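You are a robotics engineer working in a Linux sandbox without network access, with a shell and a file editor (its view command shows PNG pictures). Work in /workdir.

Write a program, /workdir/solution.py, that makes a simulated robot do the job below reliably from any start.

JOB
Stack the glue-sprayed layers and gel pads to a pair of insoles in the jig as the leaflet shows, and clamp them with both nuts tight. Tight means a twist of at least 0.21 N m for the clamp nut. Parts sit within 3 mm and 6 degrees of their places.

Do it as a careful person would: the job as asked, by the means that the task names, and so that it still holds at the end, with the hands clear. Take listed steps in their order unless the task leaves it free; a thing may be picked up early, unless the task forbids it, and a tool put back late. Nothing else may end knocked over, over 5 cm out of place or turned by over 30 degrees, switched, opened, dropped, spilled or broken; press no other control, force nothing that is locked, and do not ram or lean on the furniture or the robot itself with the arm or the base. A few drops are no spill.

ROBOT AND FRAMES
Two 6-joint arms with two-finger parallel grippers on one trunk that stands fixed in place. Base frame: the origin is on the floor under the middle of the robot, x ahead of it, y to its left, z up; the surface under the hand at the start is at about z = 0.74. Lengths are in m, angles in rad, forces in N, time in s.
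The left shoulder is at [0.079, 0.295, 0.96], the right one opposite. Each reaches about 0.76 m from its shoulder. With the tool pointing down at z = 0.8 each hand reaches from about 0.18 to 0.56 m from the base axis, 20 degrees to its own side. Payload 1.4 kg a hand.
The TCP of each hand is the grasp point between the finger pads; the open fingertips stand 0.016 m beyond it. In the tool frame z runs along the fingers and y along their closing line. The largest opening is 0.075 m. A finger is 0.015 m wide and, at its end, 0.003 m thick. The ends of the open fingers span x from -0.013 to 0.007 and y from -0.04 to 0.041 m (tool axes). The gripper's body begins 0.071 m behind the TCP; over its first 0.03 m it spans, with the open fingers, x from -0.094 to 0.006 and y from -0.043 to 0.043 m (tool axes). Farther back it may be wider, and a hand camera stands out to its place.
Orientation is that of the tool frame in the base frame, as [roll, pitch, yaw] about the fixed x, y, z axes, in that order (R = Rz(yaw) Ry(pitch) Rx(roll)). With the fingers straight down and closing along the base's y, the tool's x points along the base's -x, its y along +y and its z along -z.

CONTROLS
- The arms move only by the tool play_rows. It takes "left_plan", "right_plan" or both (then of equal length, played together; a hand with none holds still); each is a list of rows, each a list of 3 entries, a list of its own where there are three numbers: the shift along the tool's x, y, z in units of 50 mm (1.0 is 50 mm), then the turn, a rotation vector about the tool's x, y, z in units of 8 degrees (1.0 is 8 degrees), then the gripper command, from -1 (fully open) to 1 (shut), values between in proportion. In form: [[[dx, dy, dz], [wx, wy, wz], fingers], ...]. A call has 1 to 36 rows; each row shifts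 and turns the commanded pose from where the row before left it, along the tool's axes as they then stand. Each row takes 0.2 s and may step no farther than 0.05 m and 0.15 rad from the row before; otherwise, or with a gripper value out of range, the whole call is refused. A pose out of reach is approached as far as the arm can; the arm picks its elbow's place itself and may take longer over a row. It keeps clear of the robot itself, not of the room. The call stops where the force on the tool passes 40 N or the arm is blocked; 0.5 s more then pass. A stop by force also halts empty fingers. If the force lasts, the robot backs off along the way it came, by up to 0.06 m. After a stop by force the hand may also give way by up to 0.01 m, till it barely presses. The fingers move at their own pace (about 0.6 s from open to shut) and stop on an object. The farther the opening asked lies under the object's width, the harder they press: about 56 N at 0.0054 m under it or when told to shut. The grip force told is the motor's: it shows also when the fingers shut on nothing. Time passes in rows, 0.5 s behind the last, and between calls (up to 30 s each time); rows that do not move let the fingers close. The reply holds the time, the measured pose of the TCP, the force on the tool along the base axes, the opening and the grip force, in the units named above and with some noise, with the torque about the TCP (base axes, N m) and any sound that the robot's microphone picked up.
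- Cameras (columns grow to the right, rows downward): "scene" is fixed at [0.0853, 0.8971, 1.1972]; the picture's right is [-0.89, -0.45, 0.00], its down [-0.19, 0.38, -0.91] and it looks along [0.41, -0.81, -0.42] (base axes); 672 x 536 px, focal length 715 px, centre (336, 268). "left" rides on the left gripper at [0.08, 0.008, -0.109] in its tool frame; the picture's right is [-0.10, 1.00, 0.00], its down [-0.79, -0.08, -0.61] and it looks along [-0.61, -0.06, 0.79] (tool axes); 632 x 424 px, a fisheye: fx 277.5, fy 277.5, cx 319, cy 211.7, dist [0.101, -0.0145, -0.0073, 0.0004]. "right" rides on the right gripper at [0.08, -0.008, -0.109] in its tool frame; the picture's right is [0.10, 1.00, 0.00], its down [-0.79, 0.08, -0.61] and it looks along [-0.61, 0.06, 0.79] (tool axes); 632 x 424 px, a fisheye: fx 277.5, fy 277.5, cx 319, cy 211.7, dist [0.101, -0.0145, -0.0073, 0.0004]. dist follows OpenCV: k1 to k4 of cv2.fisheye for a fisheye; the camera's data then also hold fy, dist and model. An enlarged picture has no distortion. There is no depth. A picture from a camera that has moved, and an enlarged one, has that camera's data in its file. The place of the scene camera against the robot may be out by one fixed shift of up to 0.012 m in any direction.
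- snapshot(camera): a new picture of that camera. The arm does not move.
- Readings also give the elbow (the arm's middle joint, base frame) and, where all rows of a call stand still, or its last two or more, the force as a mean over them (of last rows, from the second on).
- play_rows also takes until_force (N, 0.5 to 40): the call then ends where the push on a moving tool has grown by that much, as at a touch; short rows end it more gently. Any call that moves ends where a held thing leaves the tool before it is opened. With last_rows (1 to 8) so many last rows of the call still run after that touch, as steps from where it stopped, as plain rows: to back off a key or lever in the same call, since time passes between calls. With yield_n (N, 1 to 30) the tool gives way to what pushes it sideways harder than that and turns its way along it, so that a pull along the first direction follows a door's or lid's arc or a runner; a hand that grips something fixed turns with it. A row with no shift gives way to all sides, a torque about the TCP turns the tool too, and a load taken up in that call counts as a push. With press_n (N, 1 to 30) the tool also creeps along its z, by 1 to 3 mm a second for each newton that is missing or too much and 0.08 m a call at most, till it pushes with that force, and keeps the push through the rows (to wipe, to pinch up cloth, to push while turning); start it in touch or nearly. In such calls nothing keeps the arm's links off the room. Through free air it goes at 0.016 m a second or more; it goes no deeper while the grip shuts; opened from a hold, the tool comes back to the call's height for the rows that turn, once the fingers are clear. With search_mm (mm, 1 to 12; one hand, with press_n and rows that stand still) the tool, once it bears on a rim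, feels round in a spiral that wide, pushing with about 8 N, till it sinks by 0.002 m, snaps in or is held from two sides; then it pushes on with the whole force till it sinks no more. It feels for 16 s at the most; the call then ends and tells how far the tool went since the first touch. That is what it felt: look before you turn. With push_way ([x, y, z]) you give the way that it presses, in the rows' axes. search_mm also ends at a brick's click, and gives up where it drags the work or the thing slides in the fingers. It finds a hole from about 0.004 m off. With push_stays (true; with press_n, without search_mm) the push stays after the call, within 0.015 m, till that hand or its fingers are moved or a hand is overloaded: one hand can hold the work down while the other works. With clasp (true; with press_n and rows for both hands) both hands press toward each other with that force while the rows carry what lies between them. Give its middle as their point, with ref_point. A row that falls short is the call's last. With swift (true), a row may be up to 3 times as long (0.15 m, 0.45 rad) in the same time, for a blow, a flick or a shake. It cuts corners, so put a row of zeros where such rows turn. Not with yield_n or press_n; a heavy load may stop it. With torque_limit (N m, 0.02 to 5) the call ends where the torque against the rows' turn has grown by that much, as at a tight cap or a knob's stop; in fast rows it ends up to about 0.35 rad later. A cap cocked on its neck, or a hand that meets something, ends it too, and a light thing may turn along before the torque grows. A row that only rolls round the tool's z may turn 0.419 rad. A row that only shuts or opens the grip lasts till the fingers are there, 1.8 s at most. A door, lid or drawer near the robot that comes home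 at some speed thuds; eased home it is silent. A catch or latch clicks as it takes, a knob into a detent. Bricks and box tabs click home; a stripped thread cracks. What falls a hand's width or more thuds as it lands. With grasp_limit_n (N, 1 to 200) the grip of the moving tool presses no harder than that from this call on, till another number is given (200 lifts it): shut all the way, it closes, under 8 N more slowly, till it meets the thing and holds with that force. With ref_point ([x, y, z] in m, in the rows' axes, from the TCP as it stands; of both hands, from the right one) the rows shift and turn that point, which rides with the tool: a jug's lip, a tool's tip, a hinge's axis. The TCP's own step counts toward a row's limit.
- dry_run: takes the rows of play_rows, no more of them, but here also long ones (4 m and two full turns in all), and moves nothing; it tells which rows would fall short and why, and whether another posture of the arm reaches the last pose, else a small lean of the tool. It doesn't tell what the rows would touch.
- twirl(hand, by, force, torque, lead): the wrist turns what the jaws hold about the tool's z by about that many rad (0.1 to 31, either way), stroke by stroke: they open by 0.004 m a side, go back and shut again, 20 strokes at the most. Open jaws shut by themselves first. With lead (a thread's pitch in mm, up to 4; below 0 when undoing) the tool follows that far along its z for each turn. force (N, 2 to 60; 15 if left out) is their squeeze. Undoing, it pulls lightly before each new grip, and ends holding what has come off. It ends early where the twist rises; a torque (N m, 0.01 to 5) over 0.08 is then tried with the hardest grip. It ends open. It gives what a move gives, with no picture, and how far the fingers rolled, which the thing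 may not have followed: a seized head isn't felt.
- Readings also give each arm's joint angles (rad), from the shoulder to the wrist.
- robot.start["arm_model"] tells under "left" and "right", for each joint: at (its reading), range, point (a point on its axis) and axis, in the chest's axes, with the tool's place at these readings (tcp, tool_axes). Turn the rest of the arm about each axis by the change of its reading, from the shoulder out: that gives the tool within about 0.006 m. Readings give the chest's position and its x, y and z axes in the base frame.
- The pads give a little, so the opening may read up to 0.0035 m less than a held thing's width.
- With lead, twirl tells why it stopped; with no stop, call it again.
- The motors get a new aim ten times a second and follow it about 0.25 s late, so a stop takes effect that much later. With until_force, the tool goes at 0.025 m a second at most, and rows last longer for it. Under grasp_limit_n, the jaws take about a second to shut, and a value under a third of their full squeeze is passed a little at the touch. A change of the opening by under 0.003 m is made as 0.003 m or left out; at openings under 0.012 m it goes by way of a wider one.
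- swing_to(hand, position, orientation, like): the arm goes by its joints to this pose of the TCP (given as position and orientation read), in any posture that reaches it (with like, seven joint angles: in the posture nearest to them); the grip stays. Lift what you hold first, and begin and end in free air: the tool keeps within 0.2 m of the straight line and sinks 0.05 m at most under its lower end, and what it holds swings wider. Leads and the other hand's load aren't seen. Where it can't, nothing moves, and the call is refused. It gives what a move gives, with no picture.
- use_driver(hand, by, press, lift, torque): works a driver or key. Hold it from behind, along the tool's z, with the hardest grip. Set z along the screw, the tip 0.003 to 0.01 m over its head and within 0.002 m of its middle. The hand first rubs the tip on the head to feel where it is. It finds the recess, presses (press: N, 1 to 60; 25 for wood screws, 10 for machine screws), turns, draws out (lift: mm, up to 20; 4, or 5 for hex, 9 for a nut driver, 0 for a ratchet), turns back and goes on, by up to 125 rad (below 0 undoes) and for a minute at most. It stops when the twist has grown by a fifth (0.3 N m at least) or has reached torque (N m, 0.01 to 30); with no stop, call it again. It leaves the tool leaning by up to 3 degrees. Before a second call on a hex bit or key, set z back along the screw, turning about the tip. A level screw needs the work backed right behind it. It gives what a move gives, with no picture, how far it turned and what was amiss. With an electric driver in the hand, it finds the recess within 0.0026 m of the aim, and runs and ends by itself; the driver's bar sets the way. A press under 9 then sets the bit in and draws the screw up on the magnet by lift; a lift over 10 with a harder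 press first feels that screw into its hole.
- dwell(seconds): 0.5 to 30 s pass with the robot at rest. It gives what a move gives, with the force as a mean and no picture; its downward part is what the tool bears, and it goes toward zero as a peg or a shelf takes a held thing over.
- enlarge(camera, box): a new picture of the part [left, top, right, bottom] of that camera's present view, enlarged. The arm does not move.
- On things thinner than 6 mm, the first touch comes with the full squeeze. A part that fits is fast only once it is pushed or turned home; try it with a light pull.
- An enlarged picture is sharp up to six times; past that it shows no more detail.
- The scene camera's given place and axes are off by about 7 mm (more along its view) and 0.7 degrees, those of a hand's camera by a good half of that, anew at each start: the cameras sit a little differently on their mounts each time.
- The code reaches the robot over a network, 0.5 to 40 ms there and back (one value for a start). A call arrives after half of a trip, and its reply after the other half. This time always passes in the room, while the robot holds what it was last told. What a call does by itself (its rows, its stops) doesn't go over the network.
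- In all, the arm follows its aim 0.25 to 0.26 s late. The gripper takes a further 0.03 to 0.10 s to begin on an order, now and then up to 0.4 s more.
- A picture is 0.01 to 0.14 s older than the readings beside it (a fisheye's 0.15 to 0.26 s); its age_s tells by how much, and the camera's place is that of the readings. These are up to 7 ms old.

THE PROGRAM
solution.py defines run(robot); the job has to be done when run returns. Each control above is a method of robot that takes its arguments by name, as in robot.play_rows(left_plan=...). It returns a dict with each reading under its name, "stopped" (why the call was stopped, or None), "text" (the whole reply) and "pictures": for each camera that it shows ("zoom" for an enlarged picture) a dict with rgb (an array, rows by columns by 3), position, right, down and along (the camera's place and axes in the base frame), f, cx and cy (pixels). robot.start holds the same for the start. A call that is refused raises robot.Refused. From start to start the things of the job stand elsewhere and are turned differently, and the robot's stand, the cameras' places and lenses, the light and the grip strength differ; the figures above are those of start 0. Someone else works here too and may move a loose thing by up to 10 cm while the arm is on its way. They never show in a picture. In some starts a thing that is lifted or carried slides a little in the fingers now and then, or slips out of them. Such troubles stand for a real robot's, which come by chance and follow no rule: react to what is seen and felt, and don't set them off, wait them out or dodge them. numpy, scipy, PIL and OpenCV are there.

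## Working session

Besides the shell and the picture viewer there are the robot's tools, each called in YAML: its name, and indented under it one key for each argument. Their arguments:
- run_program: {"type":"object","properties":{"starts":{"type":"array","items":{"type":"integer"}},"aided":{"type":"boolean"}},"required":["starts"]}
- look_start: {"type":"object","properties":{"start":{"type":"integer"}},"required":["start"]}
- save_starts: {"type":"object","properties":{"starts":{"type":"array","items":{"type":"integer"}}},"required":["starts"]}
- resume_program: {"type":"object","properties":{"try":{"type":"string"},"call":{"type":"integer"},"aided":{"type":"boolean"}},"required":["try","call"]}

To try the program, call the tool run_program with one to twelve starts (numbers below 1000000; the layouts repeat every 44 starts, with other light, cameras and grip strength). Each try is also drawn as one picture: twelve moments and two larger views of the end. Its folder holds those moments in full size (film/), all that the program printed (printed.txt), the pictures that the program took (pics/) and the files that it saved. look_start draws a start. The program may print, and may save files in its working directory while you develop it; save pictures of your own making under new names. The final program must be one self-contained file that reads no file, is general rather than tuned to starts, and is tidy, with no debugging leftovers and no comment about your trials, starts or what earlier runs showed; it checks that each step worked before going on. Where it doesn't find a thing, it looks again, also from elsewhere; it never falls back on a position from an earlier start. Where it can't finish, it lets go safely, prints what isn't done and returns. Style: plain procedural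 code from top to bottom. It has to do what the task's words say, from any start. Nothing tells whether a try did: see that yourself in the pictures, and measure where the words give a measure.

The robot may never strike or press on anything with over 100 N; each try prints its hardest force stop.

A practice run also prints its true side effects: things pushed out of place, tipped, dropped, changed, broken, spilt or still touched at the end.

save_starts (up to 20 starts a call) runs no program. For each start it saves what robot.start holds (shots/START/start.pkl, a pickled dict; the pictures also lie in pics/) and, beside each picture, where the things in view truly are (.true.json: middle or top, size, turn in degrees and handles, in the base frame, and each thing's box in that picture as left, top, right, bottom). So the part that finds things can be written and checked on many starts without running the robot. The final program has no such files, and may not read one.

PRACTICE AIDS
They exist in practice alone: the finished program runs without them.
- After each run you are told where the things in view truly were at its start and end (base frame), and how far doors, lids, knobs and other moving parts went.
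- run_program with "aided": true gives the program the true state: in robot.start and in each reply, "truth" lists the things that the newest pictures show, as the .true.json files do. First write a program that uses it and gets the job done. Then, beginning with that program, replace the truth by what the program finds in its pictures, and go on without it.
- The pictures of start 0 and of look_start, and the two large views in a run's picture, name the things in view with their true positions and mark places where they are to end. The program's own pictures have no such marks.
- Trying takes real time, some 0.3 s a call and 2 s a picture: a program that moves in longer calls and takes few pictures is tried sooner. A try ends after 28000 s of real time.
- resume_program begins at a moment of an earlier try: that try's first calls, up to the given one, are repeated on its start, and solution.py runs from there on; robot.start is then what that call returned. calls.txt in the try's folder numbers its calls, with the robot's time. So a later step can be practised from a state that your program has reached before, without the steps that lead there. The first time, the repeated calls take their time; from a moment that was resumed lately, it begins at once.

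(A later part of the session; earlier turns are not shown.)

```bash
cd /workdir; cat src/kin.py src/cam.py src/shapes.py src/edges.py
```

```text
import time

import cv2
import numpy as np
from scipy.interpolate import CubicSpline
from scipy.spatial.transform import Rotation

MM = 0.001
DEG = np.pi / 180
SIDE = {"left": 1, "right": -1}
HANDS = ("left", "right")
OTHER = {"left": "right", "right": "left"}
RANDOM = np.random.default_rng(0)


# ---------------------------------------------------------------- frames

def turn(vector):
    return cv2.Rodrigues(np.asarray(vector, float))[0]


def turn_vector(matrix):
    return Rotation.from_matrix(matrix).as_rotvec()


def frame(position=(0, 0, 0), rotation=None):
    T = np.eye(4)
    T[:3, 3] = position
    if rotation is not None:
        T[:3, :3] = rotation
    return T


def flat(x, y, z, yaw=0.0):
    return frame((x, y, z), turn((0, 0, yaw)))


def inverse(T):
    return np.linalg.inv(T)


def apply(T, points):
    return np.asarray(points) @ T[:3, :3].T + T[:3, 3]


def yaw_of(T):
    return np.arctan2(T[1, 0], T[0, 0])


def wrap(angle):
    return (angle + np.pi) % (2 * np.pi) - np.pi


def unit(v):
    return v / np.maximum(np.linalg.norm(v, axis=-1, keepdims=True), 1e-12)


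def raised(T, dz):
    return frame((0, 0, dz)) @ T


def pointing(heading, tilt):
    """Tool axes with a level closing line and the fingers tilted from straight down toward the heading."""
    return turn((0, 0, heading)) @ turn((0, -tilt, 0)) @ np.diag([-1.0, 1.0, -1.0])


def difference(A, B):
    """Shift and turn (base axes) that lead from pose B to pose A."""
    return np.r_[A[:3, 3] - B[:3, 3], turn_vector(A[:3, :3] @ B[:3, :3].T)]


def displaced(T, step):
    return frame(T[:3, 3] + step[:3], turn(step[3:]) @ T[:3, :3])


def lever(offset):
    """Carries a small shift and turn over to a point at that offset."""
    return np.block([[np.eye(3), np.cross(offset, np.eye(3))], [np.zeros((3, 3)), np.eye(3)]])


# ---------------------------------------------------------------- kinematics

ARM_BASE = {hand: np.array([0.06, 0.3 * SIDE[hand], 0.96]) for hand in HANDS}
LINKS = np.array([[0.02, 0, 0], [0, 0, 0.264], [0.245, 0, 0.06], [0, 0, -0.074], [0, 0, 0], [-0.044, 0, -0.1663]])
AXES = np.eye(3)[[2, 1, 1, 1, 0, 2]]
JOINT_LOW = np.array([-2.5, -1.535, -1.535, -3.106, -1.535, -2.059])
JOINT_HIGH = np.array([2.5, 2.059, 1.483, -0.035, 1.535, 2.059])


def forward(hand, q):
    """Tool pose and Jacobian at the joint angles q."""
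    R, p = np.eye(3), ARM_BASE[hand]
    points, axes = [], []
    for axis, angle, link in zip(AXES, q, LINKS):
        points.append(p)
        axes.append(R @ axis)
        R = R @ turn(axis * angle)
        p = p + R @ link
    axes = np.array(axes)
    return frame(p, R * [-1, 1, -1]), np.vstack([np.cross(axes, p - np.array(points)).T, axes.T])


def solve_arm(hand, T, margin=0.03):
    """Joint angles for a tool pose, or None where it is not in reach with that margin (rad)."""
    R = T[:3, :3] * [-1, 1, -1]
    wrist = T[:3, 3] - R @ LINKS[5] - ARM_BASE[hand]
    azimuth = np.arctan2(wrist[1], wrist[0])
    R = turn((0, 0, -azimuth)) @ R
    pitch, roll, spin = np.arctan2(R[0, 2], R[2, 2]), -np.arcsin(R[1, 2]), np.arctan2(R[1, 0], R[1, 1])
    out = np.hypot(wrist[0], wrist[1]) - LINKS[0, 0] - LINKS[3, 2] * np.sin(pitch)
    up = wrist[2] - LINKS[3, 2] * np.cos(pitch)
    upper, fore = LINKS[1, 2], np.linalg.norm(LINKS[2])
    cosine = (out ** 2 + up ** 2 - upper ** 2 - fore ** 2) / (2 * upper * fore)
    if abs(cosine) > np.cos(0.1 + 5 * margin):
        return None
    bend = np.arccos(cosine)
    shoulder = np.arctan2(out, up) - np.arctan2(fore * np.sin(bend), upper + fore * cosine)
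    elbow = bend - np.arctan2(LINKS[2, 0], LINKS[2, 2])
    q = np.array([azimuth, shoulder, elbow, pitch - shoulder - elbow, roll, spin])
    return q if np.all(q > JOINT_LOW + margin) and np.all(q < JOINT_HIGH - margin) else None


def read_joints(reply, hand):
    """Joint angles from a reply, refined with the tool's pose reading."""
    a, s = reply[hand + "_joint angles"], SIDE[hand]
    q = np.array([-s * a[0], a[1], a[3] - np.pi / 2, a[4] - np.pi / 2, s * (a[5] - np.pi / 2), s * a[6]])
    T, J = forward(hand, q)
    read = frame(reply[hand + "_position"], Rotation.from_euler("xyz", reply[hand + "_orientation"]).as_matrix())
    weight = np.array([5, 5, 5, 1, 1, 1.0])
    A = J * weight[:, None]
    return q + np.linalg.solve(A.T @ A + np.eye(6), A.T @ (difference(read, T) * weight))


# ---------------------------------------------------------------- cameras

def make_view(picture):
    """A picture with its lens and the camera pose that the robot reports."""
    u, _, vt = np.linalg.svd(np.column_stack([picture["right"], picture["down"], picture["along"]]))
    dist = picture.get("dist")
    return {"rgb": picture["rgb"], "pose": frame(picture["position"], u @ vt), "f": float(picture["f"]),
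            "centre": np.array([picture["cx"], picture["cy"]]) - (0.5 if dist is None else 0.62), "dist": dist,
            "size": np.array(picture["rgb"].shape[1::-1])}


def to_pixels(view, points):
    """Pixels of points given in the camera's frame."""
    if view["dist"] is None:
        return points[..., :2] / np.maximum(points[..., 2:], 1e-3) * view["f"] + view["centre"]
    radius = np.maximum(np.linalg.norm(points[..., :2], axis=-1, keepdims=True), 1e-9)
    angle = np.minimum(np.arctan2(radius, points[..., 2:]), 1.6)
    bent = angle * np.polyval([*view["dist"][::-1], 1], angle ** 2)
    return points[..., :2] / radius * bent * view["f"] + view["centre"]


def project(view, points):
    return to_pixels(view, apply(inverse(view["pose"]), points))


def rays(view, pixels):
    """Unit directions (base axes) of pixels."""
    xy = (np.asarray(pixels, float) - view["centre"]) / view["f"]
    depth = np.ones_like(xy[..., :1])
    if view["dist"] is not None:
        bent = np.maximum(np.linalg.norm(xy, axis=-1, keepdims=True), 1e-9)
        table = np.linspace(0, 1.5, 600)
        angle = np.interp(bent, table * np.polyval([*view["dist"][::-1], 1], table ** 2), table)
        xy, depth = xy / bent * np.sin(angle), np.cos(angle)
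    return unit(np.concatenate([xy, depth], -1)) @ view["pose"][:3, :3].T


def sample(image, pixels):
    pixels = np.asarray(pixels, np.float32)
    return cv2.remap(image, pixels[..., 0], pixels[..., 1], cv2.INTER_LINEAR, borderMode=cv2.BORDER_CONSTANT)


# ---------------------------------------------------------------- shapes of the kit (mm, for the left foot)

TABLE = 0.7395
SOLE = np.array([[-95.75, -6.01], [-94.35, -14.82], [-89.33, -22.34], [-82.32, -28.01], [-72.84, -31.49], [-60.52, -32.11], [-47.26, -30.32], [-31.86, -27.45], [-17.52, -25.88], [-4.23, -26.48], [11.13, -29.01], [26.37, -32.23], [41.92, -34.8], [54.08, -34.83], [66.03, -32.26], [79.62, -26.82], [87.69, -21.31], [92.92, -14.42], [95.44, -6.1], [95.4, 2.84], [91.32, 12.08], [84.45, 19.16], [74.53, 25.97], [63.47, 30.89], [50.5, 34.09], [37.17, 35.12], [23.85, 34.18], [8.45, 31.37], [-7.78, 27.25], [-23.94, 23.0], [-40.35, 19.73], [-54.8, 18.44], [-70.33, 16.86], [-81.02, 13.5], [-89.22, 7.59], [-93.7, 1.43]])
CUT_OUTS = {"heel": (-66.37, -7.36), "arch": (-14.38, -0.15), "ball": (35.64, 0.56), "toe": (72.68, -1.5)}
PAD_SIZE = {"heel": (28, 28), "arch": (42, 16), "ball": (32, 32), "toe": (20, 20)}
PAD_PLAY = 0.4
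PAD_POSTS = {"heel": (-128.3, 119), "arch": (-196.3, 129), "ball": (-201.3, 79), "toe": (-131.3, 72)}
NEST = (0.2, 52.15)
LINE_OUT = -0.58
PINS = np.array([(91.0, 70.8), (91.4, 29.1), (39.6, 91.25), (41.2, 13.3), (-91.5, 63.3), (-91.7, 27.2)])
STUD_Y, STUD_TOP, PLATE_TOP, PIN_TOP = 103.0, 63.6, 14.0, 34.0
TRAY_BOX = (-233.6, 101.4, -160.5, 149.1)
TRAY_TOP, RAIL_TOP, POST_TOP = 9.0, 17.0, 16.0
RAILS = (-51, 20, 60)
BAR_SIZE = (232, 21.6, 8)
BAR_HOLE = 10.0
NUT_WIDTH, NUT_HEIGHT, NUT_BORE, BOSS_WIDTH, BOSS_HEIGHT = 30, 16, 8.55, 18, 6
HEAD_MIDDLE = (NUT_HEIGHT + BOSS_HEIGHT) / 2 * MM
THICK = {"board": 3, "foam": 5, "cover": 3, "block": 14, "heel": 5, "arch": 5, "ball": 5, "toe": 5}
FINGER_BACK = [(5.57, 3.3, 11.62), (5.51, 5.74, -1.99), (5.68, 7.66, -13.19), (5.86, 10.0, -19.28),
               (5.49, 13.97, -27.95), (6.57, 18.17, -40.19), (8.74, 22.59, -54.3)]
FINGER_FRONT = [(4.0, -0.05, 13.74), (-5.18, -0.05, 13.67), (-10.68, -0.05, 7.78), (-18.2, -0.04, -0.7),
                (-33.61, 1.0, -17.88), (-45.81, 1.84, -31.28)]
FINGER_END = [(5.14, 0.12, 13.89), (5.69, 2.47, 14.28)]


def oval(x, y, length, width):
    angle = np.linspace(0, 2 * np.pi, 48, endpoint=False) + np.pi / 48
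    return np.column_stack([x + width / 2 * np.cos(angle) + np.sign(np.cos(angle)) * (length - width) / 2,
                            y + width / 2 * np.sin(angle)])


def box(x0, x1, y0, y1):
    return np.array([(x0, y0), (x1, y0), (x1, y1), (x0, y1)], float)


def mirrored(loop, side):
    return (np.asarray(loop, float) * [1, side])[::side]


def sole_loop():
    ring = np.vstack([SOLE, SOLE[:1]])
    way = np.r_[0, np.cumsum(np.linalg.norm(np.diff(ring, axis=0), axis=1))]
    return CubicSpline(way, ring, bc_type="periodic")(np.linspace(0, way[-1], 400, endpoint=False))


def grown(loop, by):
    return loop + by * unit(np.roll(loop, -1, 0) - np.roll(loop, 1, 0))[:, ::-1] * [1, -1]


def walk(loop, step):
    """Evenly spaced points (m) of a closed loop (mm) and its directions there."""
    ring = np.vstack([loop, loop[:1]])
    way = np.r_[0, np.cumsum(np.linalg.norm(np.diff(ring, axis=0), axis=1))]
    count = max(int(way[-1] / step), 24)
    at = (np.arange(count) + 0.5) * way[-1] / count
    before, here, after = [np.column_stack([np.interp(at + d, way, ring[:, 0]), np.interp(at + d, way, ring[:, 1]),
                                            0 * at]) for d in (-0.4, 0, 0.4)]
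    return here * MM, unit(after - before)


def slab(loop, z0, z1, holes=(), step=3.0, blunt=0.1):
    """An upright prism: points of its rims, and a raster of its footprint for sight lines."""
    rims = [walk(loop, step)] + [walk(hole[::-1], step) for hole in holes]
    corner = loop.min(0) - 2
    filled = np.zeros(((loop.max(0) + 2 - corner) * 4).astype(int)[::-1], np.uint8)
    for k, ring in enumerate([loop, *holes]):
        cv2.fillPoly(filled, [np.round((ring - corner) * 4).astype(np.int32)], int(k == 0))
    return {"points": np.vstack([r[0] for r in rims]), "along": np.vstack([r[1] for r in rims]),
            "z": (z0 * MM, z1 * MM), "corner": corner * MM, "blunt": blunt * MM,
            "depth": cv2.distanceTransform(filled, cv2.DIST_L2, 5) * MM / 4}


def shape(slabs, rods=(), lines=()):
    """rods: (x, y, radius, z0, z1) of upright pins; lines: (points, directions, whether printed) of other edges."""
    return {"slabs": slabs, "rods": np.reshape(rods, (-1, 5)) * MM, "lines": lines}


def part_shape(kind, side):
    if kind in PAD_SIZE:
        return shape([slab(oval(0, 0, *PAD_SIZE[kind]), 0, THICK[kind], step=1.5)])
    holes = [oval(*CUT_OUTS[pad], *np.add(PAD_SIZE[pad], 2 * PAD_PLAY)) for pad in PAD_SIZE] if kind == "foam" else []
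    return shape([slab(mirrored(sole_loop(), side), 0, THICK[kind], [mirrored(hole, side) for hole in holes], 2.5)])


def tray_shape(side):
    return shape([slab(mirrored(box(*TRAY_BOX), side), 0, TRAY_TOP - 0.8, step=8, blunt=1.0)])


def jig_shape():
    pins = [(x, y * side, 2.5, PLATE_TOP, PIN_TOP) for x, y in PINS for side in (1, -1)]
    studs = [(0, STUD_Y * side, 4, PLATE_TOP, STUD_TOP) for side in (1, -1)]
    outlines = [walk(mirrored(grown(sole_loop(), LINE_OUT) + NEST, side), 3.0) for side in (1, -1)]
    lines = [(points + [0, 0, PLATE_TOP * MM], along, True) for points, along in outlines]
    ends = [walk(oval(0, STUD_Y * side, 6, 6), 1.0) for side in (1, -1)]
    lines += [(points + [0, 0, STUD_TOP * MM], along, False) for points, along in ends]
    return shape([slab(box(-115, 115, -118, 118), 0, PLATE_TOP - 0.8, step=4, blunt=0.7)], pins + studs, lines)


def bar_shape():
    length, width, height = BAR_SIZE
    holes = [oval(STUD_Y * side, 0, BAR_HOLE, BAR_HOLE) for side in (1, -1)]
    return shape([slab(box(-length / 2, length / 2, -width / 2, width / 2), 0, height, holes, 2.5)])


def nut_shape():
    angle = (np.arange(12) + 0.5) * 30 * DEG
    head = NUT_WIDTH / 2 * np.column_stack([np.cos(angle), np.sin(angle)])
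    return shape([slab(head, BOSS_HEIGHT, NUT_HEIGHT, [oval(0, 0, NUT_BORE, NUT_BORE)], 1.2),
                  slab(oval(0, 0, BOSS_WIDTH, BOSS_WIDTH), 0, BOSS_HEIGHT + 3, step=1.2)])


def fingers_shape(width):
    """The outlines of both fingers as the hand's camera sees them, in the tool frame."""
    lines = []
    for side in (1, -1):
        for corners in (FINGER_BACK, FINGER_FRONT, FINGER_END):
            corners = (np.array(corners) * MM + [0, width / 2, 0]) * [1, side, 1]
            lines += [(np.linspace(a, b, 13)[1::2], np.tile(unit(b - a), (6, 1)), False)
                      for a, b in zip(corners, corners[1:])]
    return shape([], lines=lines)


def tray_place(kind, side):
    """Where a part belongs on its tray, in the tray's frame."""
    if kind in PAD_POSTS:
        x, y = PAD_POSTS[kind]
        return flat(x * MM, y * side * MM, POST_TOP * MM)
    if kind == "block":
        return flat(-162.4 * MM, -55.4 * side * MM, TRAY_TOP * MM, side * np.pi / 2)
    return flat(0, {"board": -0.1, "foam": 0, "cover": 0.1}[kind] * side, RAIL_TOP * MM)


# ---------------------------------------------------------------- model edges and what hides them

def model_edges(thing, eye):
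    """Edge samples of a thing that face the eye, in its own frame.

    Rows hold the point, the edge's direction, the way (m along z) to the twin rim, 1 for a printed line,
    and how blunt the edge is (m).
    """
    eye = apply(inverse(thing["pose"]), eye)
    rows = []

    def add(points, along, blunt, twin=0.0, printed=0.0):
        rows.append(np.column_stack([points, along, np.tile([twin, printed, blunt], (len(points), 1))]))

    for part in thing["shape"]["slabs"]:
        points, along, (z0, z1) = part["points"], part["along"], part["z"]
        facing = np.cross(eye - points, along)[:, 2] > 0
        for z, other in ((z1, z0), (z0, z1)):
            add(points[facing] + [0, 0, z], along[facing], part["blunt"], other - z)
            if (eye[2] - z) * (z - other) > 0:
                add(points[~facing] + [0, 0, z], along[~facing], part["blunt"])
    for x, y, radius, z0, z1 in thing["shape"]["rods"]:
        across = unit(np.array([y - eye[1], eye[0] - x, 0])) * radius
        axis = np.array([(x, y, z) for z in np.arange(z0 + 2 * MM, z1 - 4 * MM, 3 * MM)])
        add(np.vstack([axis + across, axis - across]), np.tile([0, 0, 1.0], (2 * len(axis), 1)), 0.5 * MM)
    for points, along, printed in thing["shape"]["lines"]:
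        add(points, along, 0.1 * MM, printed=printed)
    return np.vstack(rows)


def depth_inside(part, xy):
    """How far (m) points lie within the footprint of a slab."""
    cell = np.round((xy - part["corner"]) * 4 / MM).astype(int)
    rows, columns = part["depth"].shape
    return part["depth"][np.clip(cell[..., 1], 0, rows - 1), np.clip(cell[..., 0], 0, columns - 1)]


def hidden(points, eye, things):
    """Which points lie behind one of the things, seen from the eye."""
    out = np.zeros(len(points), bool)
    for thing in things:
        back = inverse(thing["pose"])
        p = apply(back, points)
        way = apply(back, eye) - p
        rise = np.where(np.abs(way[:, 2]) < 1e-6, 1e-6, way[:, 2])
        start = 0.7 * MM / np.linalg.norm(way, axis=1)
        for part in thing["shape"]["slabs"]:
            z0, z1 = part["z"]
            for z in np.linspace(z0, z1, 2 + int((z1 - z0) / (4 * MM))):
                t = (z - p[:, 2]) / rise
                k = np.flatnonzero((t > start) & (t < 1) & ~out)
                out[k] = depth_inside(part, p[k, :2] + t[k, None] * way[k, :2]) > 0.6 * MM
        for x, y, radius, z0, z1 in thing["shape"]["rods"]:
            to_rod = [x, y] - p[:, :2]
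            t = np.sum(to_rod * way[:, :2], 1) / np.maximum(np.sum(way[:, :2] ** 2, 1), 1e-9)
            t = np.clip(t, 0, np.maximum((z1 - p[:, 2]) / rise, 0))
            near = np.linalg.norm(to_rod - t[:, None] * way[:, :2], axis=1) < radius + 0.7 * MM
            out |= near & (t > 0) & (np.linalg.norm(to_rod, axis=1) > radius + 0.1 * MM)
    return out


def in_sight(view, points, things):
    free = sample(view["free"], project(view, points)[None])[0] > 250
    free[free] = ~hidden(points[free], view["pose"][:3, 3], things)
    return free


def visible_edges(view, things, names):
    """The edge samples of the named things that the view can show."""
    edges = [model_edges(things[name], view["pose"][:3, 3]) for name in names]
    points = np.vstack([apply(things[name]["pose"], rows[:, :3]) for name, rows in zip(names, edges)])
    seen = np.split(in_sight(view, points, things.values()), np.cumsum([len(rows) for rows in edges])[:-1])
    return {name: rows[keep] for name, rows, keep in zip(names, edges, seen)}


def mask_hand(view, tool, width, margin):
    """Marks the pixels that the fingers and the gripper's body cover, and a margin (px) round them."""
    cover = np.zeros_like(view["free"])
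    root = [(9, 27, -61), (9, 24, -72), (0, 10, -120), (0, -40, -120), (5, -40, -66), (-60, 2, -50)]
    corners = np.array(FINGER_FRONT[::-1] + FINGER_END + FINGER_BACK + root) * MM + [0, width / 2, 0]
    outline = np.linspace(corners, np.roll(corners, -1, 0), 6, axis=1).reshape(-1, 3)
    for side in (1, -1):
        pixels = project(view, apply(tool, outline * [1, side, 1]))
        cv2.fillPoly(cover, [np.round(np.clip(pixels, -5000, 5000)).astype(np.int32)], 1)
    view["free"][cv2.dilate(cover, np.ones((2 * margin + 1,) * 2, np.uint8)) > 0] = 0


# ---------------------------------------------------------------- matching edges

def prepare(view):
    """Adds the smoothed picture, its noise level and the mask of usable pixels."""
    view["smooth"] = cv2.GaussianBlur(view["rgb"].astype(np.float32), (0, 0), 0.8)
    rows, columns = view["rgb"].shape[:2]
    view["free"] = np.zeros((rows, columns), np.uint8)
    view["free"][4:-4, 4:-4] = 255
    if view["dist"] is not None:
        v, u = np.ogrid[:rows, :columns]
        view["free"][np.hypot(u - view["centre"][0], v - view["centre"][1]) > 1.12 * view["f"]] = 0
    slope = np.linalg.norm(view["smooth"][::3, 1::3][:, :columns // 3] - view["smooth"][::3, ::3][:, :columns // 3], axis=2)
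    view["noise"] = max(float(np.median(slope)), 0.4)
    return view


def edge_distances(view):
    """For eight edge directions, each pixel's distance to the nearest such edge."""
    if "distances" not in view:
        image = cv2.GaussianBlur(view["smooth"], (0, 0), 0.7)
        gain = 100 / (image.mean(2, keepdims=True) + 40)
        dx, dy = cv2.Sobel(image, cv2.CV_32F, 1, 0) * gain, cv2.Sobel(image, cv2.CV_32F, 0, 1) * gain
        edge = cv2.Canny(dx.astype(np.int16), dy.astype(np.int16), 12, 26, L2gradient=True) > 0
        edge &= view["free"] > 0
        normal = 0.5 * np.arctan2(2 * (dx * dy).sum(2), (dx * dx - dy * dy).sum(2))
        sector = (normal / np.pi * 8 + 4) % 8
        view["distances"] = np.array([
            cv2.distanceTransform((~(edge & (np.abs((sector - k + 4) % 8 - 4) < 1.0))).astype(np.uint8), cv2.DIST_L2, 3)
            for k in range(8)])
    return view["distances"]


def match_scores(view, points, along, motions, width):
    """How well edge samples (base frame) lie on the picture's edges after each of the rigid motions."""
    T = (inverse(view["pose"]) @ motions).astype(np.float32)
    both = np.vstack([points, points + along * MM]).astype(np.float32)
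    here, there = np.split(to_pixels(view, both @ T[:, :3, :3].transpose(0, 2, 1) + T[:, None, :3, 3]), 2, axis=1)
    sector = np.round(np.arctan2(*np.moveaxis(there - here, 2, 0)[::-1]) / np.pi * 8).astype(int) % 8
    rows, columns = view["free"].shape
    u = np.clip(np.round(here[..., 0]), 0, columns - 1).astype(int)
    v = np.clip(np.round(here[..., 1]), 0, rows - 1).astype(int)
    closeness = 1 / (1 + (edge_distances(view)[sector, v, u] / width) ** 2)
    return np.where(view["free"][v, u] > 0, closeness, 0.3).mean(1)


def motions_about(pivot, steps):
    """Rigid motions from steps (shift and turn in the axes of the pivot frame)."""
    M = np.tile(np.eye(4), (len(steps), 1, 1))
    M[:, :3, :3] = Rotation.from_rotvec(steps[:, 3:]).as_matrix()
    M[:, :3, 3] = steps[:, :3]
    return pivot @ M @ inverse(pivot)


def search(views, things, names, pivot, spread, tries=1200):
    """The common rigid motion of the named things, within the spread, that best fits the views."""
    samples = []
    for view in views:
        edges = visible_edges(view, things, names)
        points = np.vstack([apply(things[name]["pose"], rows[:, :3]) for name, rows in edges.items()])
        along = np.vstack([rows[:, 3:6] @ things[name]["pose"][:3, :3].T for name, rows in edges.items()])
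        if len(points) >= 10:
            nearness = 1 / np.linalg.norm(points - view["pose"][:3, 3], axis=1)
            pick = RANDOM.choice(len(points), min(len(points), 260), replace=False, p=nearness / nearness.sum())
            samples.append((view, points[pick], along[pick]))
    if not samples:
        return np.eye(4), 0.0
    spread = np.asarray(spread, float)
    steps = np.vstack([np.zeros(6), RANDOM.uniform(-1, 1, (tries, 6)) * spread])
    scatter = 1.3 * tries ** (-1 / np.count_nonzero(spread))
    for width, keep in ((8, 40), (6, 25), (4, 15), (3, 8), (2, 5), (1.5, 3), (1.5, 1)):
        motions = motions_about(pivot, steps)
        scores = np.concatenate([
            np.average([match_scores(*s, some, width) for s in samples], 0, [len(s[1]) for s in samples])
            for some in np.array_split(motions, 1 + len(motions) // 250)])
        best = steps[np.argsort(-scores)[:keep]]
        noise = RANDOM.normal(size=(400, 6)) * RANDOM.uniform(0.2, 1, (400, 1))
        steps = np.vstack([best, best[np.arange(400) % keep] + noise * spread * scatter])
        scatter *= 0.65
    return motions_about(pivot, best)[0], float(scores.max())


def find_edges(view, pixels, normals, line_width, reach):
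    """Offset (px) along each normal to the likeliest edge or printed line (width > 0), and whether there is one."""
    steps = np.arange(-reach - 5, reach + 5.1, 0.5)
    line = pixels[:, None] + steps[:, None] * normals[:, None]
    sideways = normals[:, None, ::-1] * [1.2, -1.2]
    profile = sum(sample(view["smooth"], line + k * sideways) for k in (-1, 0, 1)) / 3
    middle = np.arange(8, len(steps) - 8)
    slope = np.linalg.norm(profile[:, middle + 1] - profile[:, middle - 1], axis=2)
    grey, flank = profile.mean(2), np.clip(np.round(1.3 * line_width), 3, 8).astype(int)[:, None]
    trough = np.minimum(*[np.take_along_axis(grey, middle + k * flank, 1) for k in (-1, 1)]) - grey[:, middle]
    strength = np.where(line_width[:, None] > 0, 2 * trough, slope)
    strength = (strength[:, :-2] + 2 * strength[:, 1:-1] + strength[:, 2:]) / 4
    before, here, after = strength[:, :-2], strength[:, 1:-1], strength[:, 2:]
    peak = (here > before) & (here >= after) & (here > 0.8 + 1.5 * view["noise"])
    score = np.where(peak, np.sqrt(np.abs(here)) / (1 + (steps[10:-10] / (0.6 * reach)) ** 2), 0)
    k = np.arange(len(pixels)), score.argmax(1)
    shift = 0.25 * (after[k] - before[k]) / np.maximum(2 * here[k] - before[k] - after[k], 1e-6)
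    return steps[10:-10][k[1]] + np.clip(shift, -0.5, 0.5), score[k] > 0


def measure(view, pose, rows, reach):
    """Matches edge samples of a thing at a pose.

    Returns their points, the gradient of the offset by a point's shift, the offsets (NaN: no edge) and their spread.
    """
    points = apply(pose, rows[:, :3])
    pixels = project(view, points)
    gradient = (project(view, points[:, None] + 1e-5 * np.eye(3)) - pixels[:, None]) / 1e-5
    normals = unit(np.einsum("nk,nkj->nj", rows[:, 3:6] @ pose[:3, :3].T, gradient))[:, ::-1] * [1, -1]
    gradient = np.einsum("nkj,nj->nk", gradient, normals)
    scale = np.linalg.norm(gradient, axis=1)
    line_width = rows[:, 7] * 0.8 * MM * np.linalg.norm(np.cross(gradient, pose[:3, 2]), axis=1)
    offset, found = find_edges(view, pixels, normals, line_width, reach)
    twin = gradient @ pose[:3, 2] * rows[:, 6]
    twin = np.where(np.abs(twin) < 3.5, twin, 0)
    spread = np.sqrt(0.25 + (0.6 * twin) ** 2 + (scale * rows[:, 8]) ** 2)
    return points, gradient, np.where(found, offset - twin / 2, np.nan), spread
```

```bash
cd /workdir; cat src/arm.py src/look.py src/move.py
```

```text
# ---------------------------------------------------------------- where the arms truly are

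ARMS = {}
THINGS = {}
TIP = np.array([0, 0, 15.1 * MM])
TRAIL = np.array([7.8, 25.0, 11.0, 11.5, 12.0, 11.0]) * 1e-3
DROOP = np.array([0.4, -2.7, -3.6, 0.5, 0.0, -0.6]) * 1e-3
WIND_UP = np.array([0.1, 0.045, 0.01, 0.08, 0.17, 0.1])
BACKLASH = np.array([2.8, 0, 0, 0, 0, 0]) * 1e-3
STIFFNESS = np.array([80, 80, 80, 10, 10, 10.0])
WEIGHT = {"block": 0.9, "bar": 1.1, "nut": 0.6}
WRIST_SAG = 0.012
WRIST_LAG = np.array([0, 0, 0, 0.45, 0.45, 0.45])
# Errors of an arm: joint offsets, its mounting against the table, the camera's mounting on the hand.
ERROR_SPREAD = np.r_[[0.01, 0.015, 0.015, 0.035, 0.035, 0.025], [0.02, 0.02, 0.005, 0.01, 0.02, 0.05],
                     [0.004] * 3, [0.006] * 3]


class Unfinished(Exception):
    """A step that can't be completed."""


class Mishap(Exception):
    """An attempt that went wrong and can be made again."""


def new_arm(hand, reply, view):
    """The record of an arm, from a reading and a picture taken at rest."""
    q = read_joints(reply, hand)
    return {"joints": q, "command": q, "way": np.zeros(6), "adrift": False, "width": 0.075, "opening": 0.075,
            "errors": np.zeros(18), "rest": np.eye(4), "sightings": [], "fingers": (np.zeros(6), np.zeros((6, 6))),
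            "lens": view, "mount": inverse(forward(hand, q)[0]) @ view["pose"], "holds": None}


def sag(q):
    return -WRIST_SAG * np.array([0, 0, 0, np.sin(q[1:4].sum()), np.sin(q[4]), 0])


def link_angles(hand):
    """The read joint angles, corrected for what gives between the motors and the links."""
    q = ARMS[hand]["joints"]
    lag = ARMS[hand]["command"] - q
    return q + sag(q) - WIND_UP * lag - BACKLASH * np.tanh(lag / 0.003)


def arm_stand(hand):
    return displaced(frame(ARM_BASE[hand]), ARMS[hand]["errors"][6:12]) @ frame(-ARM_BASE[hand])


def camera_mount(hand):
    return displaced(ARMS[hand]["mount"], ARMS[hand]["errors"][12:])


def modelled_tool(hand, angles):
    return arm_stand(hand) @ forward(hand, angles + ARMS[hand]["errors"][:6])[0]


def tool_pose(hand):
    return ARMS[hand]["rest"] @ modelled_tool(hand, link_angles(hand))


def joints_for(hand, pose, margin=0.05):
    """The joint readings at which the tool truly stands at the pose, or None."""
    q = solve_arm(hand, inverse(ARMS[hand]["rest"] @ arm_stand(hand)) @ pose, margin)
    if q is None:
        return None
    q = q - ARMS[hand]["errors"][:6] - sag(q)
    return q if np.all(q > JOINT_LOW + margin) and np.all(q < JOINT_HIGH - margin) else None


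def reached_by(hand, pose):
    q = joints_for(hand, pose, 0.025)
    if q is None:
        raise Mishap(f"the {hand} hand doesn't reach {np.round(pose[:3, 3], 3)}")
    return q


def calibrate(hand):
    """Fits the arm's errors to the camera poses that its pictures have shown."""
    arm = ARMS[hand]
    seen_mount, sureness = arm["fingers"]
    noise = np.array([0.4 * MM] * 3 + [0.0012] * 3)
    for scale in (1000, 30, 5, 3):
        H, g = np.diag(ERROR_SPREAD ** -2), -arm["errors"] / ERROR_SPREAD ** 2
        H[12:, 12:] += sureness
        g[12:] += sureness @ (seen_mount - arm["errors"][12:])
        for angles, seen in arm["sightings"]:
            tool, J = forward(hand, angles + arm["errors"][:6])
            tool = arm_stand(hand) @ tool
            camera = tool @ camera_mount(hand)
            A = np.hstack([lever(camera[:3, 3] - tool[:3, 3]) @ J, lever(camera[:3, 3] - ARM_BASE[hand]),
                           np.kron(np.eye(2), tool[:3, :3])]) / noise[:, None]
            miss = difference(seen, camera) / noise
            weight = 1 / (1 + np.mean(miss ** 2) / scale ** 2)
            H += weight * A.T @ A
            g += weight * A.T @ miss
        arm["errors"] = arm["errors"] + np.linalg.solve(H, g)
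    arm["rest"] = np.eye(4)


# ---------------------------------------------------------------- moving

def kind_of(name):
    return name.split()[-1]


def carried_by(name):
    """The thing and all that rests on it."""
    return [name] + [n for other in THINGS if THINGS[other]["on"] == name for n in carried_by(other)]


def shift_thing(name, motion):
    for each in carried_by(name):
        THINGS[each]["pose"] = motion @ THINGS[each]["pose"]


def note_joints(hand, q):
    arm = ARMS[hand]
    arm["joints"] = q
    if arm["holds"]:
        THINGS[arm["holds"]]["pose"] = tool_pose(hand) @ arm["grip"]


def note_reply(reply):
    for hand in HANDS:
        ARMS[hand]["width"] = reply[hand + "_gripper_width"]
        note_joints(hand, read_joints(reply, hand))
    return reply


def way_length(hand, a, b, parts=1):
    """How far (m) the tool goes between two sets of joint angles; a turn counts as the way of a point 0.33 m out."""
    poses = [forward(hand, q)[0] for q in np.linspace(a, b, parts + 1)]
    steps = np.array([difference(B, A) for A, B in zip(poses, poses[1:])]).reshape(-1, 2, 3)
    return parts * np.max(np.linalg.norm(steps, axis=2) * [1, 0.333])


def rows_between(hand, a, b, swift=False):
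    """Joint commands from a to b in as few rows as are allowed."""
    return list(np.linspace(a, b, 2 + int(way_length(hand, a, b) / (0.144 if swift else 0.048)))[1:])


def eased(hand, a, b, pace):
    """Joint angles from a to b, at most pace (m) apart, slowing down so that the arm doesn't swing past b."""
    length = way_length(hand, a, b, 5)
    for count in range(1, 400):
        k = np.minimum(np.arange(count), 9)
        steps = np.minimum(pace, np.minimum(0.006 * 2.5 ** k, 0.0015 * 2.0 ** k[::-1]))
        if steps.sum() >= length:
            break
    return [a + share * (b - a) for share in np.cumsum(steps)[:-1] / steps.sum()] + [b]


def trail(q):
    """How far friction keeps each joint behind its command; it grows with the weight that the joint bears."""
    reach = 0.264 * np.sin(q[1]) + 0.2 * np.cos(q[1] + q[2] - 0.24) - 0.055 * np.sin(q[1:4].sum())
    return TRAIL + [0, 0.063 * (reach - 0.376), 0, 0.01 * (abs(np.sin(q[1:4].sum())) - 0.26), 0, 0]


def give(hand, q, force):
    """How far the joints give where the fingertips push with the force (N, base axes)."""
    T, J = forward(hand, q)
    return (lever(T[:3, :3] @ TIP) @ J)[:3].T @ force / STIFFNESS


def at_rest(hand, q):
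    """The command that leaves the joints at q, in the middle of their friction."""
    weight = WEIGHT.get(kind_of(ARMS[hand]["holds"] or "nothing"), 0)
    return q + DROOP + give(hand, q, [0, 0, weight])


def lead(hand, path, loads=None, swift=False):
    """Joint commands under which the joints follow the path in spite of their friction and the slow wrist."""
    path = np.array([path[0], *path, path[-1], path[-1]])
    way, commands = np.zeros(6), [ARMS[hand]["command"]]
    for before, q, after, load in zip(path, path[1:], path[2:], loads or 0 * path):
        step = np.where(np.any(q != before), q - before, after - q)
        way = np.where(step == 0, way, np.sign(step))
        aim = at_rest(hand, q) + load + way * trail(q) + WRIST_LAG * (after - before) / 2
        commands += rows_between(hand, commands[-1], aim, swift)
    ARMS[hand]["way"] = way
    return commands[1:]


def plan(hand, stops):
    """Joint commands through the stops, (pose, m per row) each."""
    path = [link_angles(hand)]
    if any(np.linalg.norm((pose - tool_pose(hand))[:3, 3]) > 0.1 for pose, _ in stops):
        ARMS[hand]["rest"] = np.eye(4)
    for pose, pace in stops:
        goal = reached_by(hand, pose)
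        goal = np.where(np.abs(goal - path[-1]) < 0.001, path[-1], goal)
        path += path[-1:] * (len(path) > 1) + eased(hand, path[-1], goal, pace)
    return lead(hand, path)


def play(robot, commands, **options):
    """Plays joint commands for one hand or both."""
    count = max(len(each) for each in commands.values())
    plans = {}
    for hand, each in commands.items():
        poses = [forward(hand, q)[0] for q in [ARMS[hand]["command"], *each] + each[-1:] * (count - len(each))]
        steps = [inverse(A) @ B for A, B in zip(poses, poses[1:])]
        fingers = float(np.clip(1 - ARMS[hand]["opening"] / 0.0375, -1, 1))
        plans[hand] = [[(T[:3, 3] / 0.05).round(9).tolist(), (turn_vector(T[:3, :3]) / (8 * DEG)).round(9).tolist(),
                        fingers] for T in steps]
        ARMS[hand]["command"] = each[-1]
    for first in range(0, count, 36):
        reply = robot.play_rows(**{hand + "_plan": rows[first:first + 36] for hand, rows in plans.items()}, **options)
        note_reply(reply)
        if reply["stopped"]:
            for hand in HANDS:
                ARMS[hand]["adrift"] = True
            for hand in commands:
                ARMS[hand]["command"] = ARMS[hand]["joints"]
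            raise Mishap(reply["stopped"])
    return reply


def move_hands(robot, ways, **options):
    return play(robot, {hand: plan(hand, stops) for hand, stops in ways.items()}, **options)


def move(robot, hand, *stops, **options):
    return move_hands(robot, {hand: stops}, **options)


def nudge(robot, hand, goal, rows=1):
    """A short move that goes on from the present command, and so keeps what that is off by."""
    arm, q = ARMS[hand], link_angles(hand)
    step = reached_by(hand, goal) - q
    way = np.where(np.abs(step) < 0.0012, arm["way"], np.sign(step))
    start = arm["command"] + 0.9 * (way - arm["way"]) * trail(q)
    commands = rows_between(hand, arm["command"], start + step / rows)
    arm["way"] = way
    return play(robot, {hand: commands + [start + step * min(k / rows, 1) for k in range(2, rows + 3)]})


def bearing(hand, steps):
    """Joint commands through the steps, (pose, force in base axes) each, with the fingertips pushing that hard."""
    path = [link_angles(hand)] + [reached_by(hand, pose) for pose, _ in steps]
    loads = [give(hand, q, force) for q, (_, force) in zip(path[1:], steps)]
    return lead(hand, path, loads[:1] + loads + loads[-1:])


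def bear(robot, hand, steps):
    return play(robot, {hand: bearing(hand, steps)})


def set_fingers(robot, hand, opening, **options):
    """Moves the fingers while the arm rests on its friction."""
    ARMS[hand].update(opening=opening, way=np.zeros(6))
    commands = rows_between(hand, ARMS[hand]["command"], at_rest(hand, link_angles(hand)))
    return play(robot, {hand: commands + commands[-1:] * 3}, **options)


def swing(robot, hand, q):
    """Sets the arm's command anew, by its joints."""
    T = forward(hand, q)[0]
    ARMS[hand].update(command=q, adrift=False)
    return note_reply(robot.swing_to(hand=hand, position=T[:3, 3].tolist(),
                                     orientation=Rotation.from_matrix(T[:3, :3]).as_euler("xyz").tolist()))


# ---------------------------------------------------------------- fitting things to pictures

def lying(shift, turning):
    """The spread of a pose that lies flat."""
    return np.array([shift, shift, 1e-6, 1e-6, 1e-6, turning])


def loose(shift, turning):
    return np.array([shift] * 3 + [turning] * 3)


def move_camera(views, motion):
    """Moves the views' common camera, and with it what its hand holds."""
    for each in views + [thing for thing in THINGS.values() if thing["on"] == views[0]["hand"]]:
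        each["pose"] = motion @ each["pose"]


def fit(views, things, names, free, camera, reaches=(5, 3)):
    """Adjusts the views' common camera and the free things, within their spreads, to the named things' edges.

    Returns for each thing how many of its edge samples are in sight and the share of them that is matched,
    and the information matrix of the camera's pose.
    """
    spread = np.concatenate([camera, *free.values()])
    total = np.zeros(len(spread))
    held = [name for name in things if things[name]["on"] == views[0]["hand"]]
    groups = {name: carried_by(name) for name in free}
    for turn_number, reach in enumerate(reaches):
        if turn_number % 2 == 0:
            edges = [(view, name, rows) for view in views
                     for name, rows in visible_edges(view, things, names).items() if len(rows)]
        if not edges:
            return {name: (0, 0.0) for name in names}, np.zeros((6, 6))
        eye = views[0]["pose"]
        blocks, offsets = [], []
        for view, name, rows in edges:
            points, gradient, offset, noise = measure(view, things[name]["pose"], rows, reach)
            movers = [(-1.0 * (name not in held), eye)] + [(name in groups[n], things[n]["pose"]) for n in free]
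            blocks.append(np.hstack([sign * np.hstack([gradient, np.cross(points - T[:3, 3], gradient)])
                                     for sign, T in movers]) / noise[:, None])
            offsets.append(np.nan_to_num(offset / noise, nan=1e4))
        A, b, step = np.vstack(blocks), np.concatenate(offsets), np.zeros(len(spread))
        for k in range(7):
            weighted = A.T / (1 + ((b - A @ step) / max(1, reach * 0.65 ** k)) ** 2) ** 2
            step = np.linalg.solve(weighted @ A + np.diag(spread ** -2), weighted @ b - total / spread ** 2)
        total += step
        for name, own in zip(free, step[6:].reshape(-1, 6)):
            shift_thing(name, displaced(things[name]["pose"], own) @ inverse(things[name]["pose"]))
        move_camera(views, displaced(eye, step[:6]) @ inverse(eye))
    owner = np.concatenate([[name] * len(rows) for _, name, rows in edges])
    matched = np.abs(b - A @ step) < 1.5
    counts = {name: int(np.sum(owner == name)) for name in names}
    return ({name: (count, matched[owner == name].sum() / max(count, 1)) for name, count in counts.items()},
            (weighted @ A)[:6, :6])


def take_view(robot, hand, at=None, size=160, margin=3, wait=0.4):
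    """A picture by the hand's camera, with its true pose as far as known; with at, enlarged round that point."""
    arm = ARMS[hand]
    time.sleep(wait)
    if at is None:
        view = make_view(robot.snapshot(camera=hand)["pictures"][hand])
    else:
        wide = {**arm["lens"], "pose": tool_pose(hand) @ camera_mount(hand)}
        corner = np.clip(project(wide, at) - size / 2, 0, wide["size"] - size).astype(int)
        view = make_view(robot.enlarge(camera=hand, box=np.r_[corner, corner + size].tolist())["pictures"]["zoom"])
    read, J = forward(hand, arm["joints"])
    note_joints(hand, arm["joints"] + np.linalg.solve(J, difference(view["pose"] @ inverse(arm["mount"]), read)))
    view.update(hand=hand, pose=tool_pose(hand) @ camera_mount(hand))
    prepare(view)
    if margin:
        mask_hand(view, tool_pose(hand), arm["width"], margin if at is None else 2 * margin)
    return view


def trust_view(view):
    """Takes the tool's place, and that of what it holds, from a fitted view."""
    hand = view["hand"]
    tool = view["pose"] @ inverse(camera_mount(hand))
    ARMS[hand]["rest"] = tool @ inverse(modelled_tool(hand, link_angles(hand)))
    if ARMS[hand]["holds"]:
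        ARMS[hand]["grip"] = inverse(tool) @ THINGS[ARMS[hand]["holds"]]["pose"]


def learn_arm(view):
    ARMS[view["hand"]]["sightings"].append((link_angles(view["hand"]), view["pose"]))
    calibrate(view["hand"])


def learn_fingers(robot, hand):
    """Measures how the camera sits on the hand from the outlines of the fingers."""
    arm = ARMS[hand]
    view = take_view(robot, hand, apply(tool_pose(hand), (0, 0, -0.015)), 230, margin=0, wait=0)
    view["pose"] = camera_mount(hand)
    fingers = {"fingers": {"shape": fingers_shape(arm["width"]), "pose": np.eye(4), "on": None}}
    for spread in (12 * MM, 3 * MM):
        view["pose"] = inverse(search([view], fingers, ["fingers"], np.eye(4), loose(spread, 0))[0]) @ view["pose"]
    seen, sureness = fit([view], fingers, ["fingers"], {}, loose(4 * MM, 0.008), (8, 5, 3, 3))
    LOG('fingers', hand, seen, difference(view["pose"], arm["mount"]) * 1000)
    if seen["fingers"][1] < 0.6:
        return False
    sureness = np.linalg.inv(np.linalg.inv(sureness) + np.diag(loose(0.1 * MM, 0.0005) ** 2))
    before, sure_before = arm["fingers"]
    both = sure_before @ before + sureness @ difference(view["pose"], arm["mount"])
    arm["fingers"] = (np.linalg.solve(sure_before + sureness, both), sure_before + sureness)
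    calibrate(hand)
    return True


# ---------------------------------------------------------------- getting about

def radial(hand, place):
    """The heading from the arm's base to the place."""
    return np.arctan2(*(place - ARM_BASE[hand])[1::-1])


def heading_of(tool):
    return np.arctan2(-tool[0, 1], tool[1, 1])


def aloft(hand, pose):
    """The pose, raised to the height at which the hand and its load clear all on the table."""
    return in_reach(hand, raised(pose, max(0, TABLE + 0.086 - apply(pose, TIP)[2])))


def rise(robot, hand):
    """Lifts the hand clear of the work and, after a stopped call, sets its command anew."""
    if ARMS[hand]["adrift"]:
        swing(robot, hand, at_rest(hand, link_angles(hand)))
    if apply(tool_pose(hand), TIP)[2] < TABLE + 0.08:
        move(robot, hand, (aloft(hand, tool_pose(hand)), EASY))


def travel(robot, hand, goal):
    """Goes up, across and down to the goal."""
    rise(robot, hand)
    move(robot, hand, (aloft(hand, goal), FAST), (goal, EASY))


def stand_by(robot, hand):
    """Takes the hand back over its tray, out of the other's way."""
    goal = survey_pose(hand, -0.15, 0, 0.13, 0, 10)
    if np.linalg.norm((goal - tool_pose(hand))[:3, 3]) > 0.03:
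        travel(robot, hand, goal)


def miss(hand, goal):
    """How far (mm) the fingertips are from their goal: ahead, along the closing line and upward."""
    return (apply(tool_pose(hand), TIP) - apply(goal, TIP)) @ turn((0, 0, heading_of(goal))) / MM


def settle(robot, hand, goal, tolerance):
    """Nudges the fingertips until they are within about the tolerance (mm) of the goal."""
    for k in range(7):
        if np.all(np.abs(miss(hand, goal)) < np.multiply(tolerance, 1 + 0.1 * k)):
            break
        nudge(robot, hand, goal)
    LOG('settled', k, miss(hand, goal))
```

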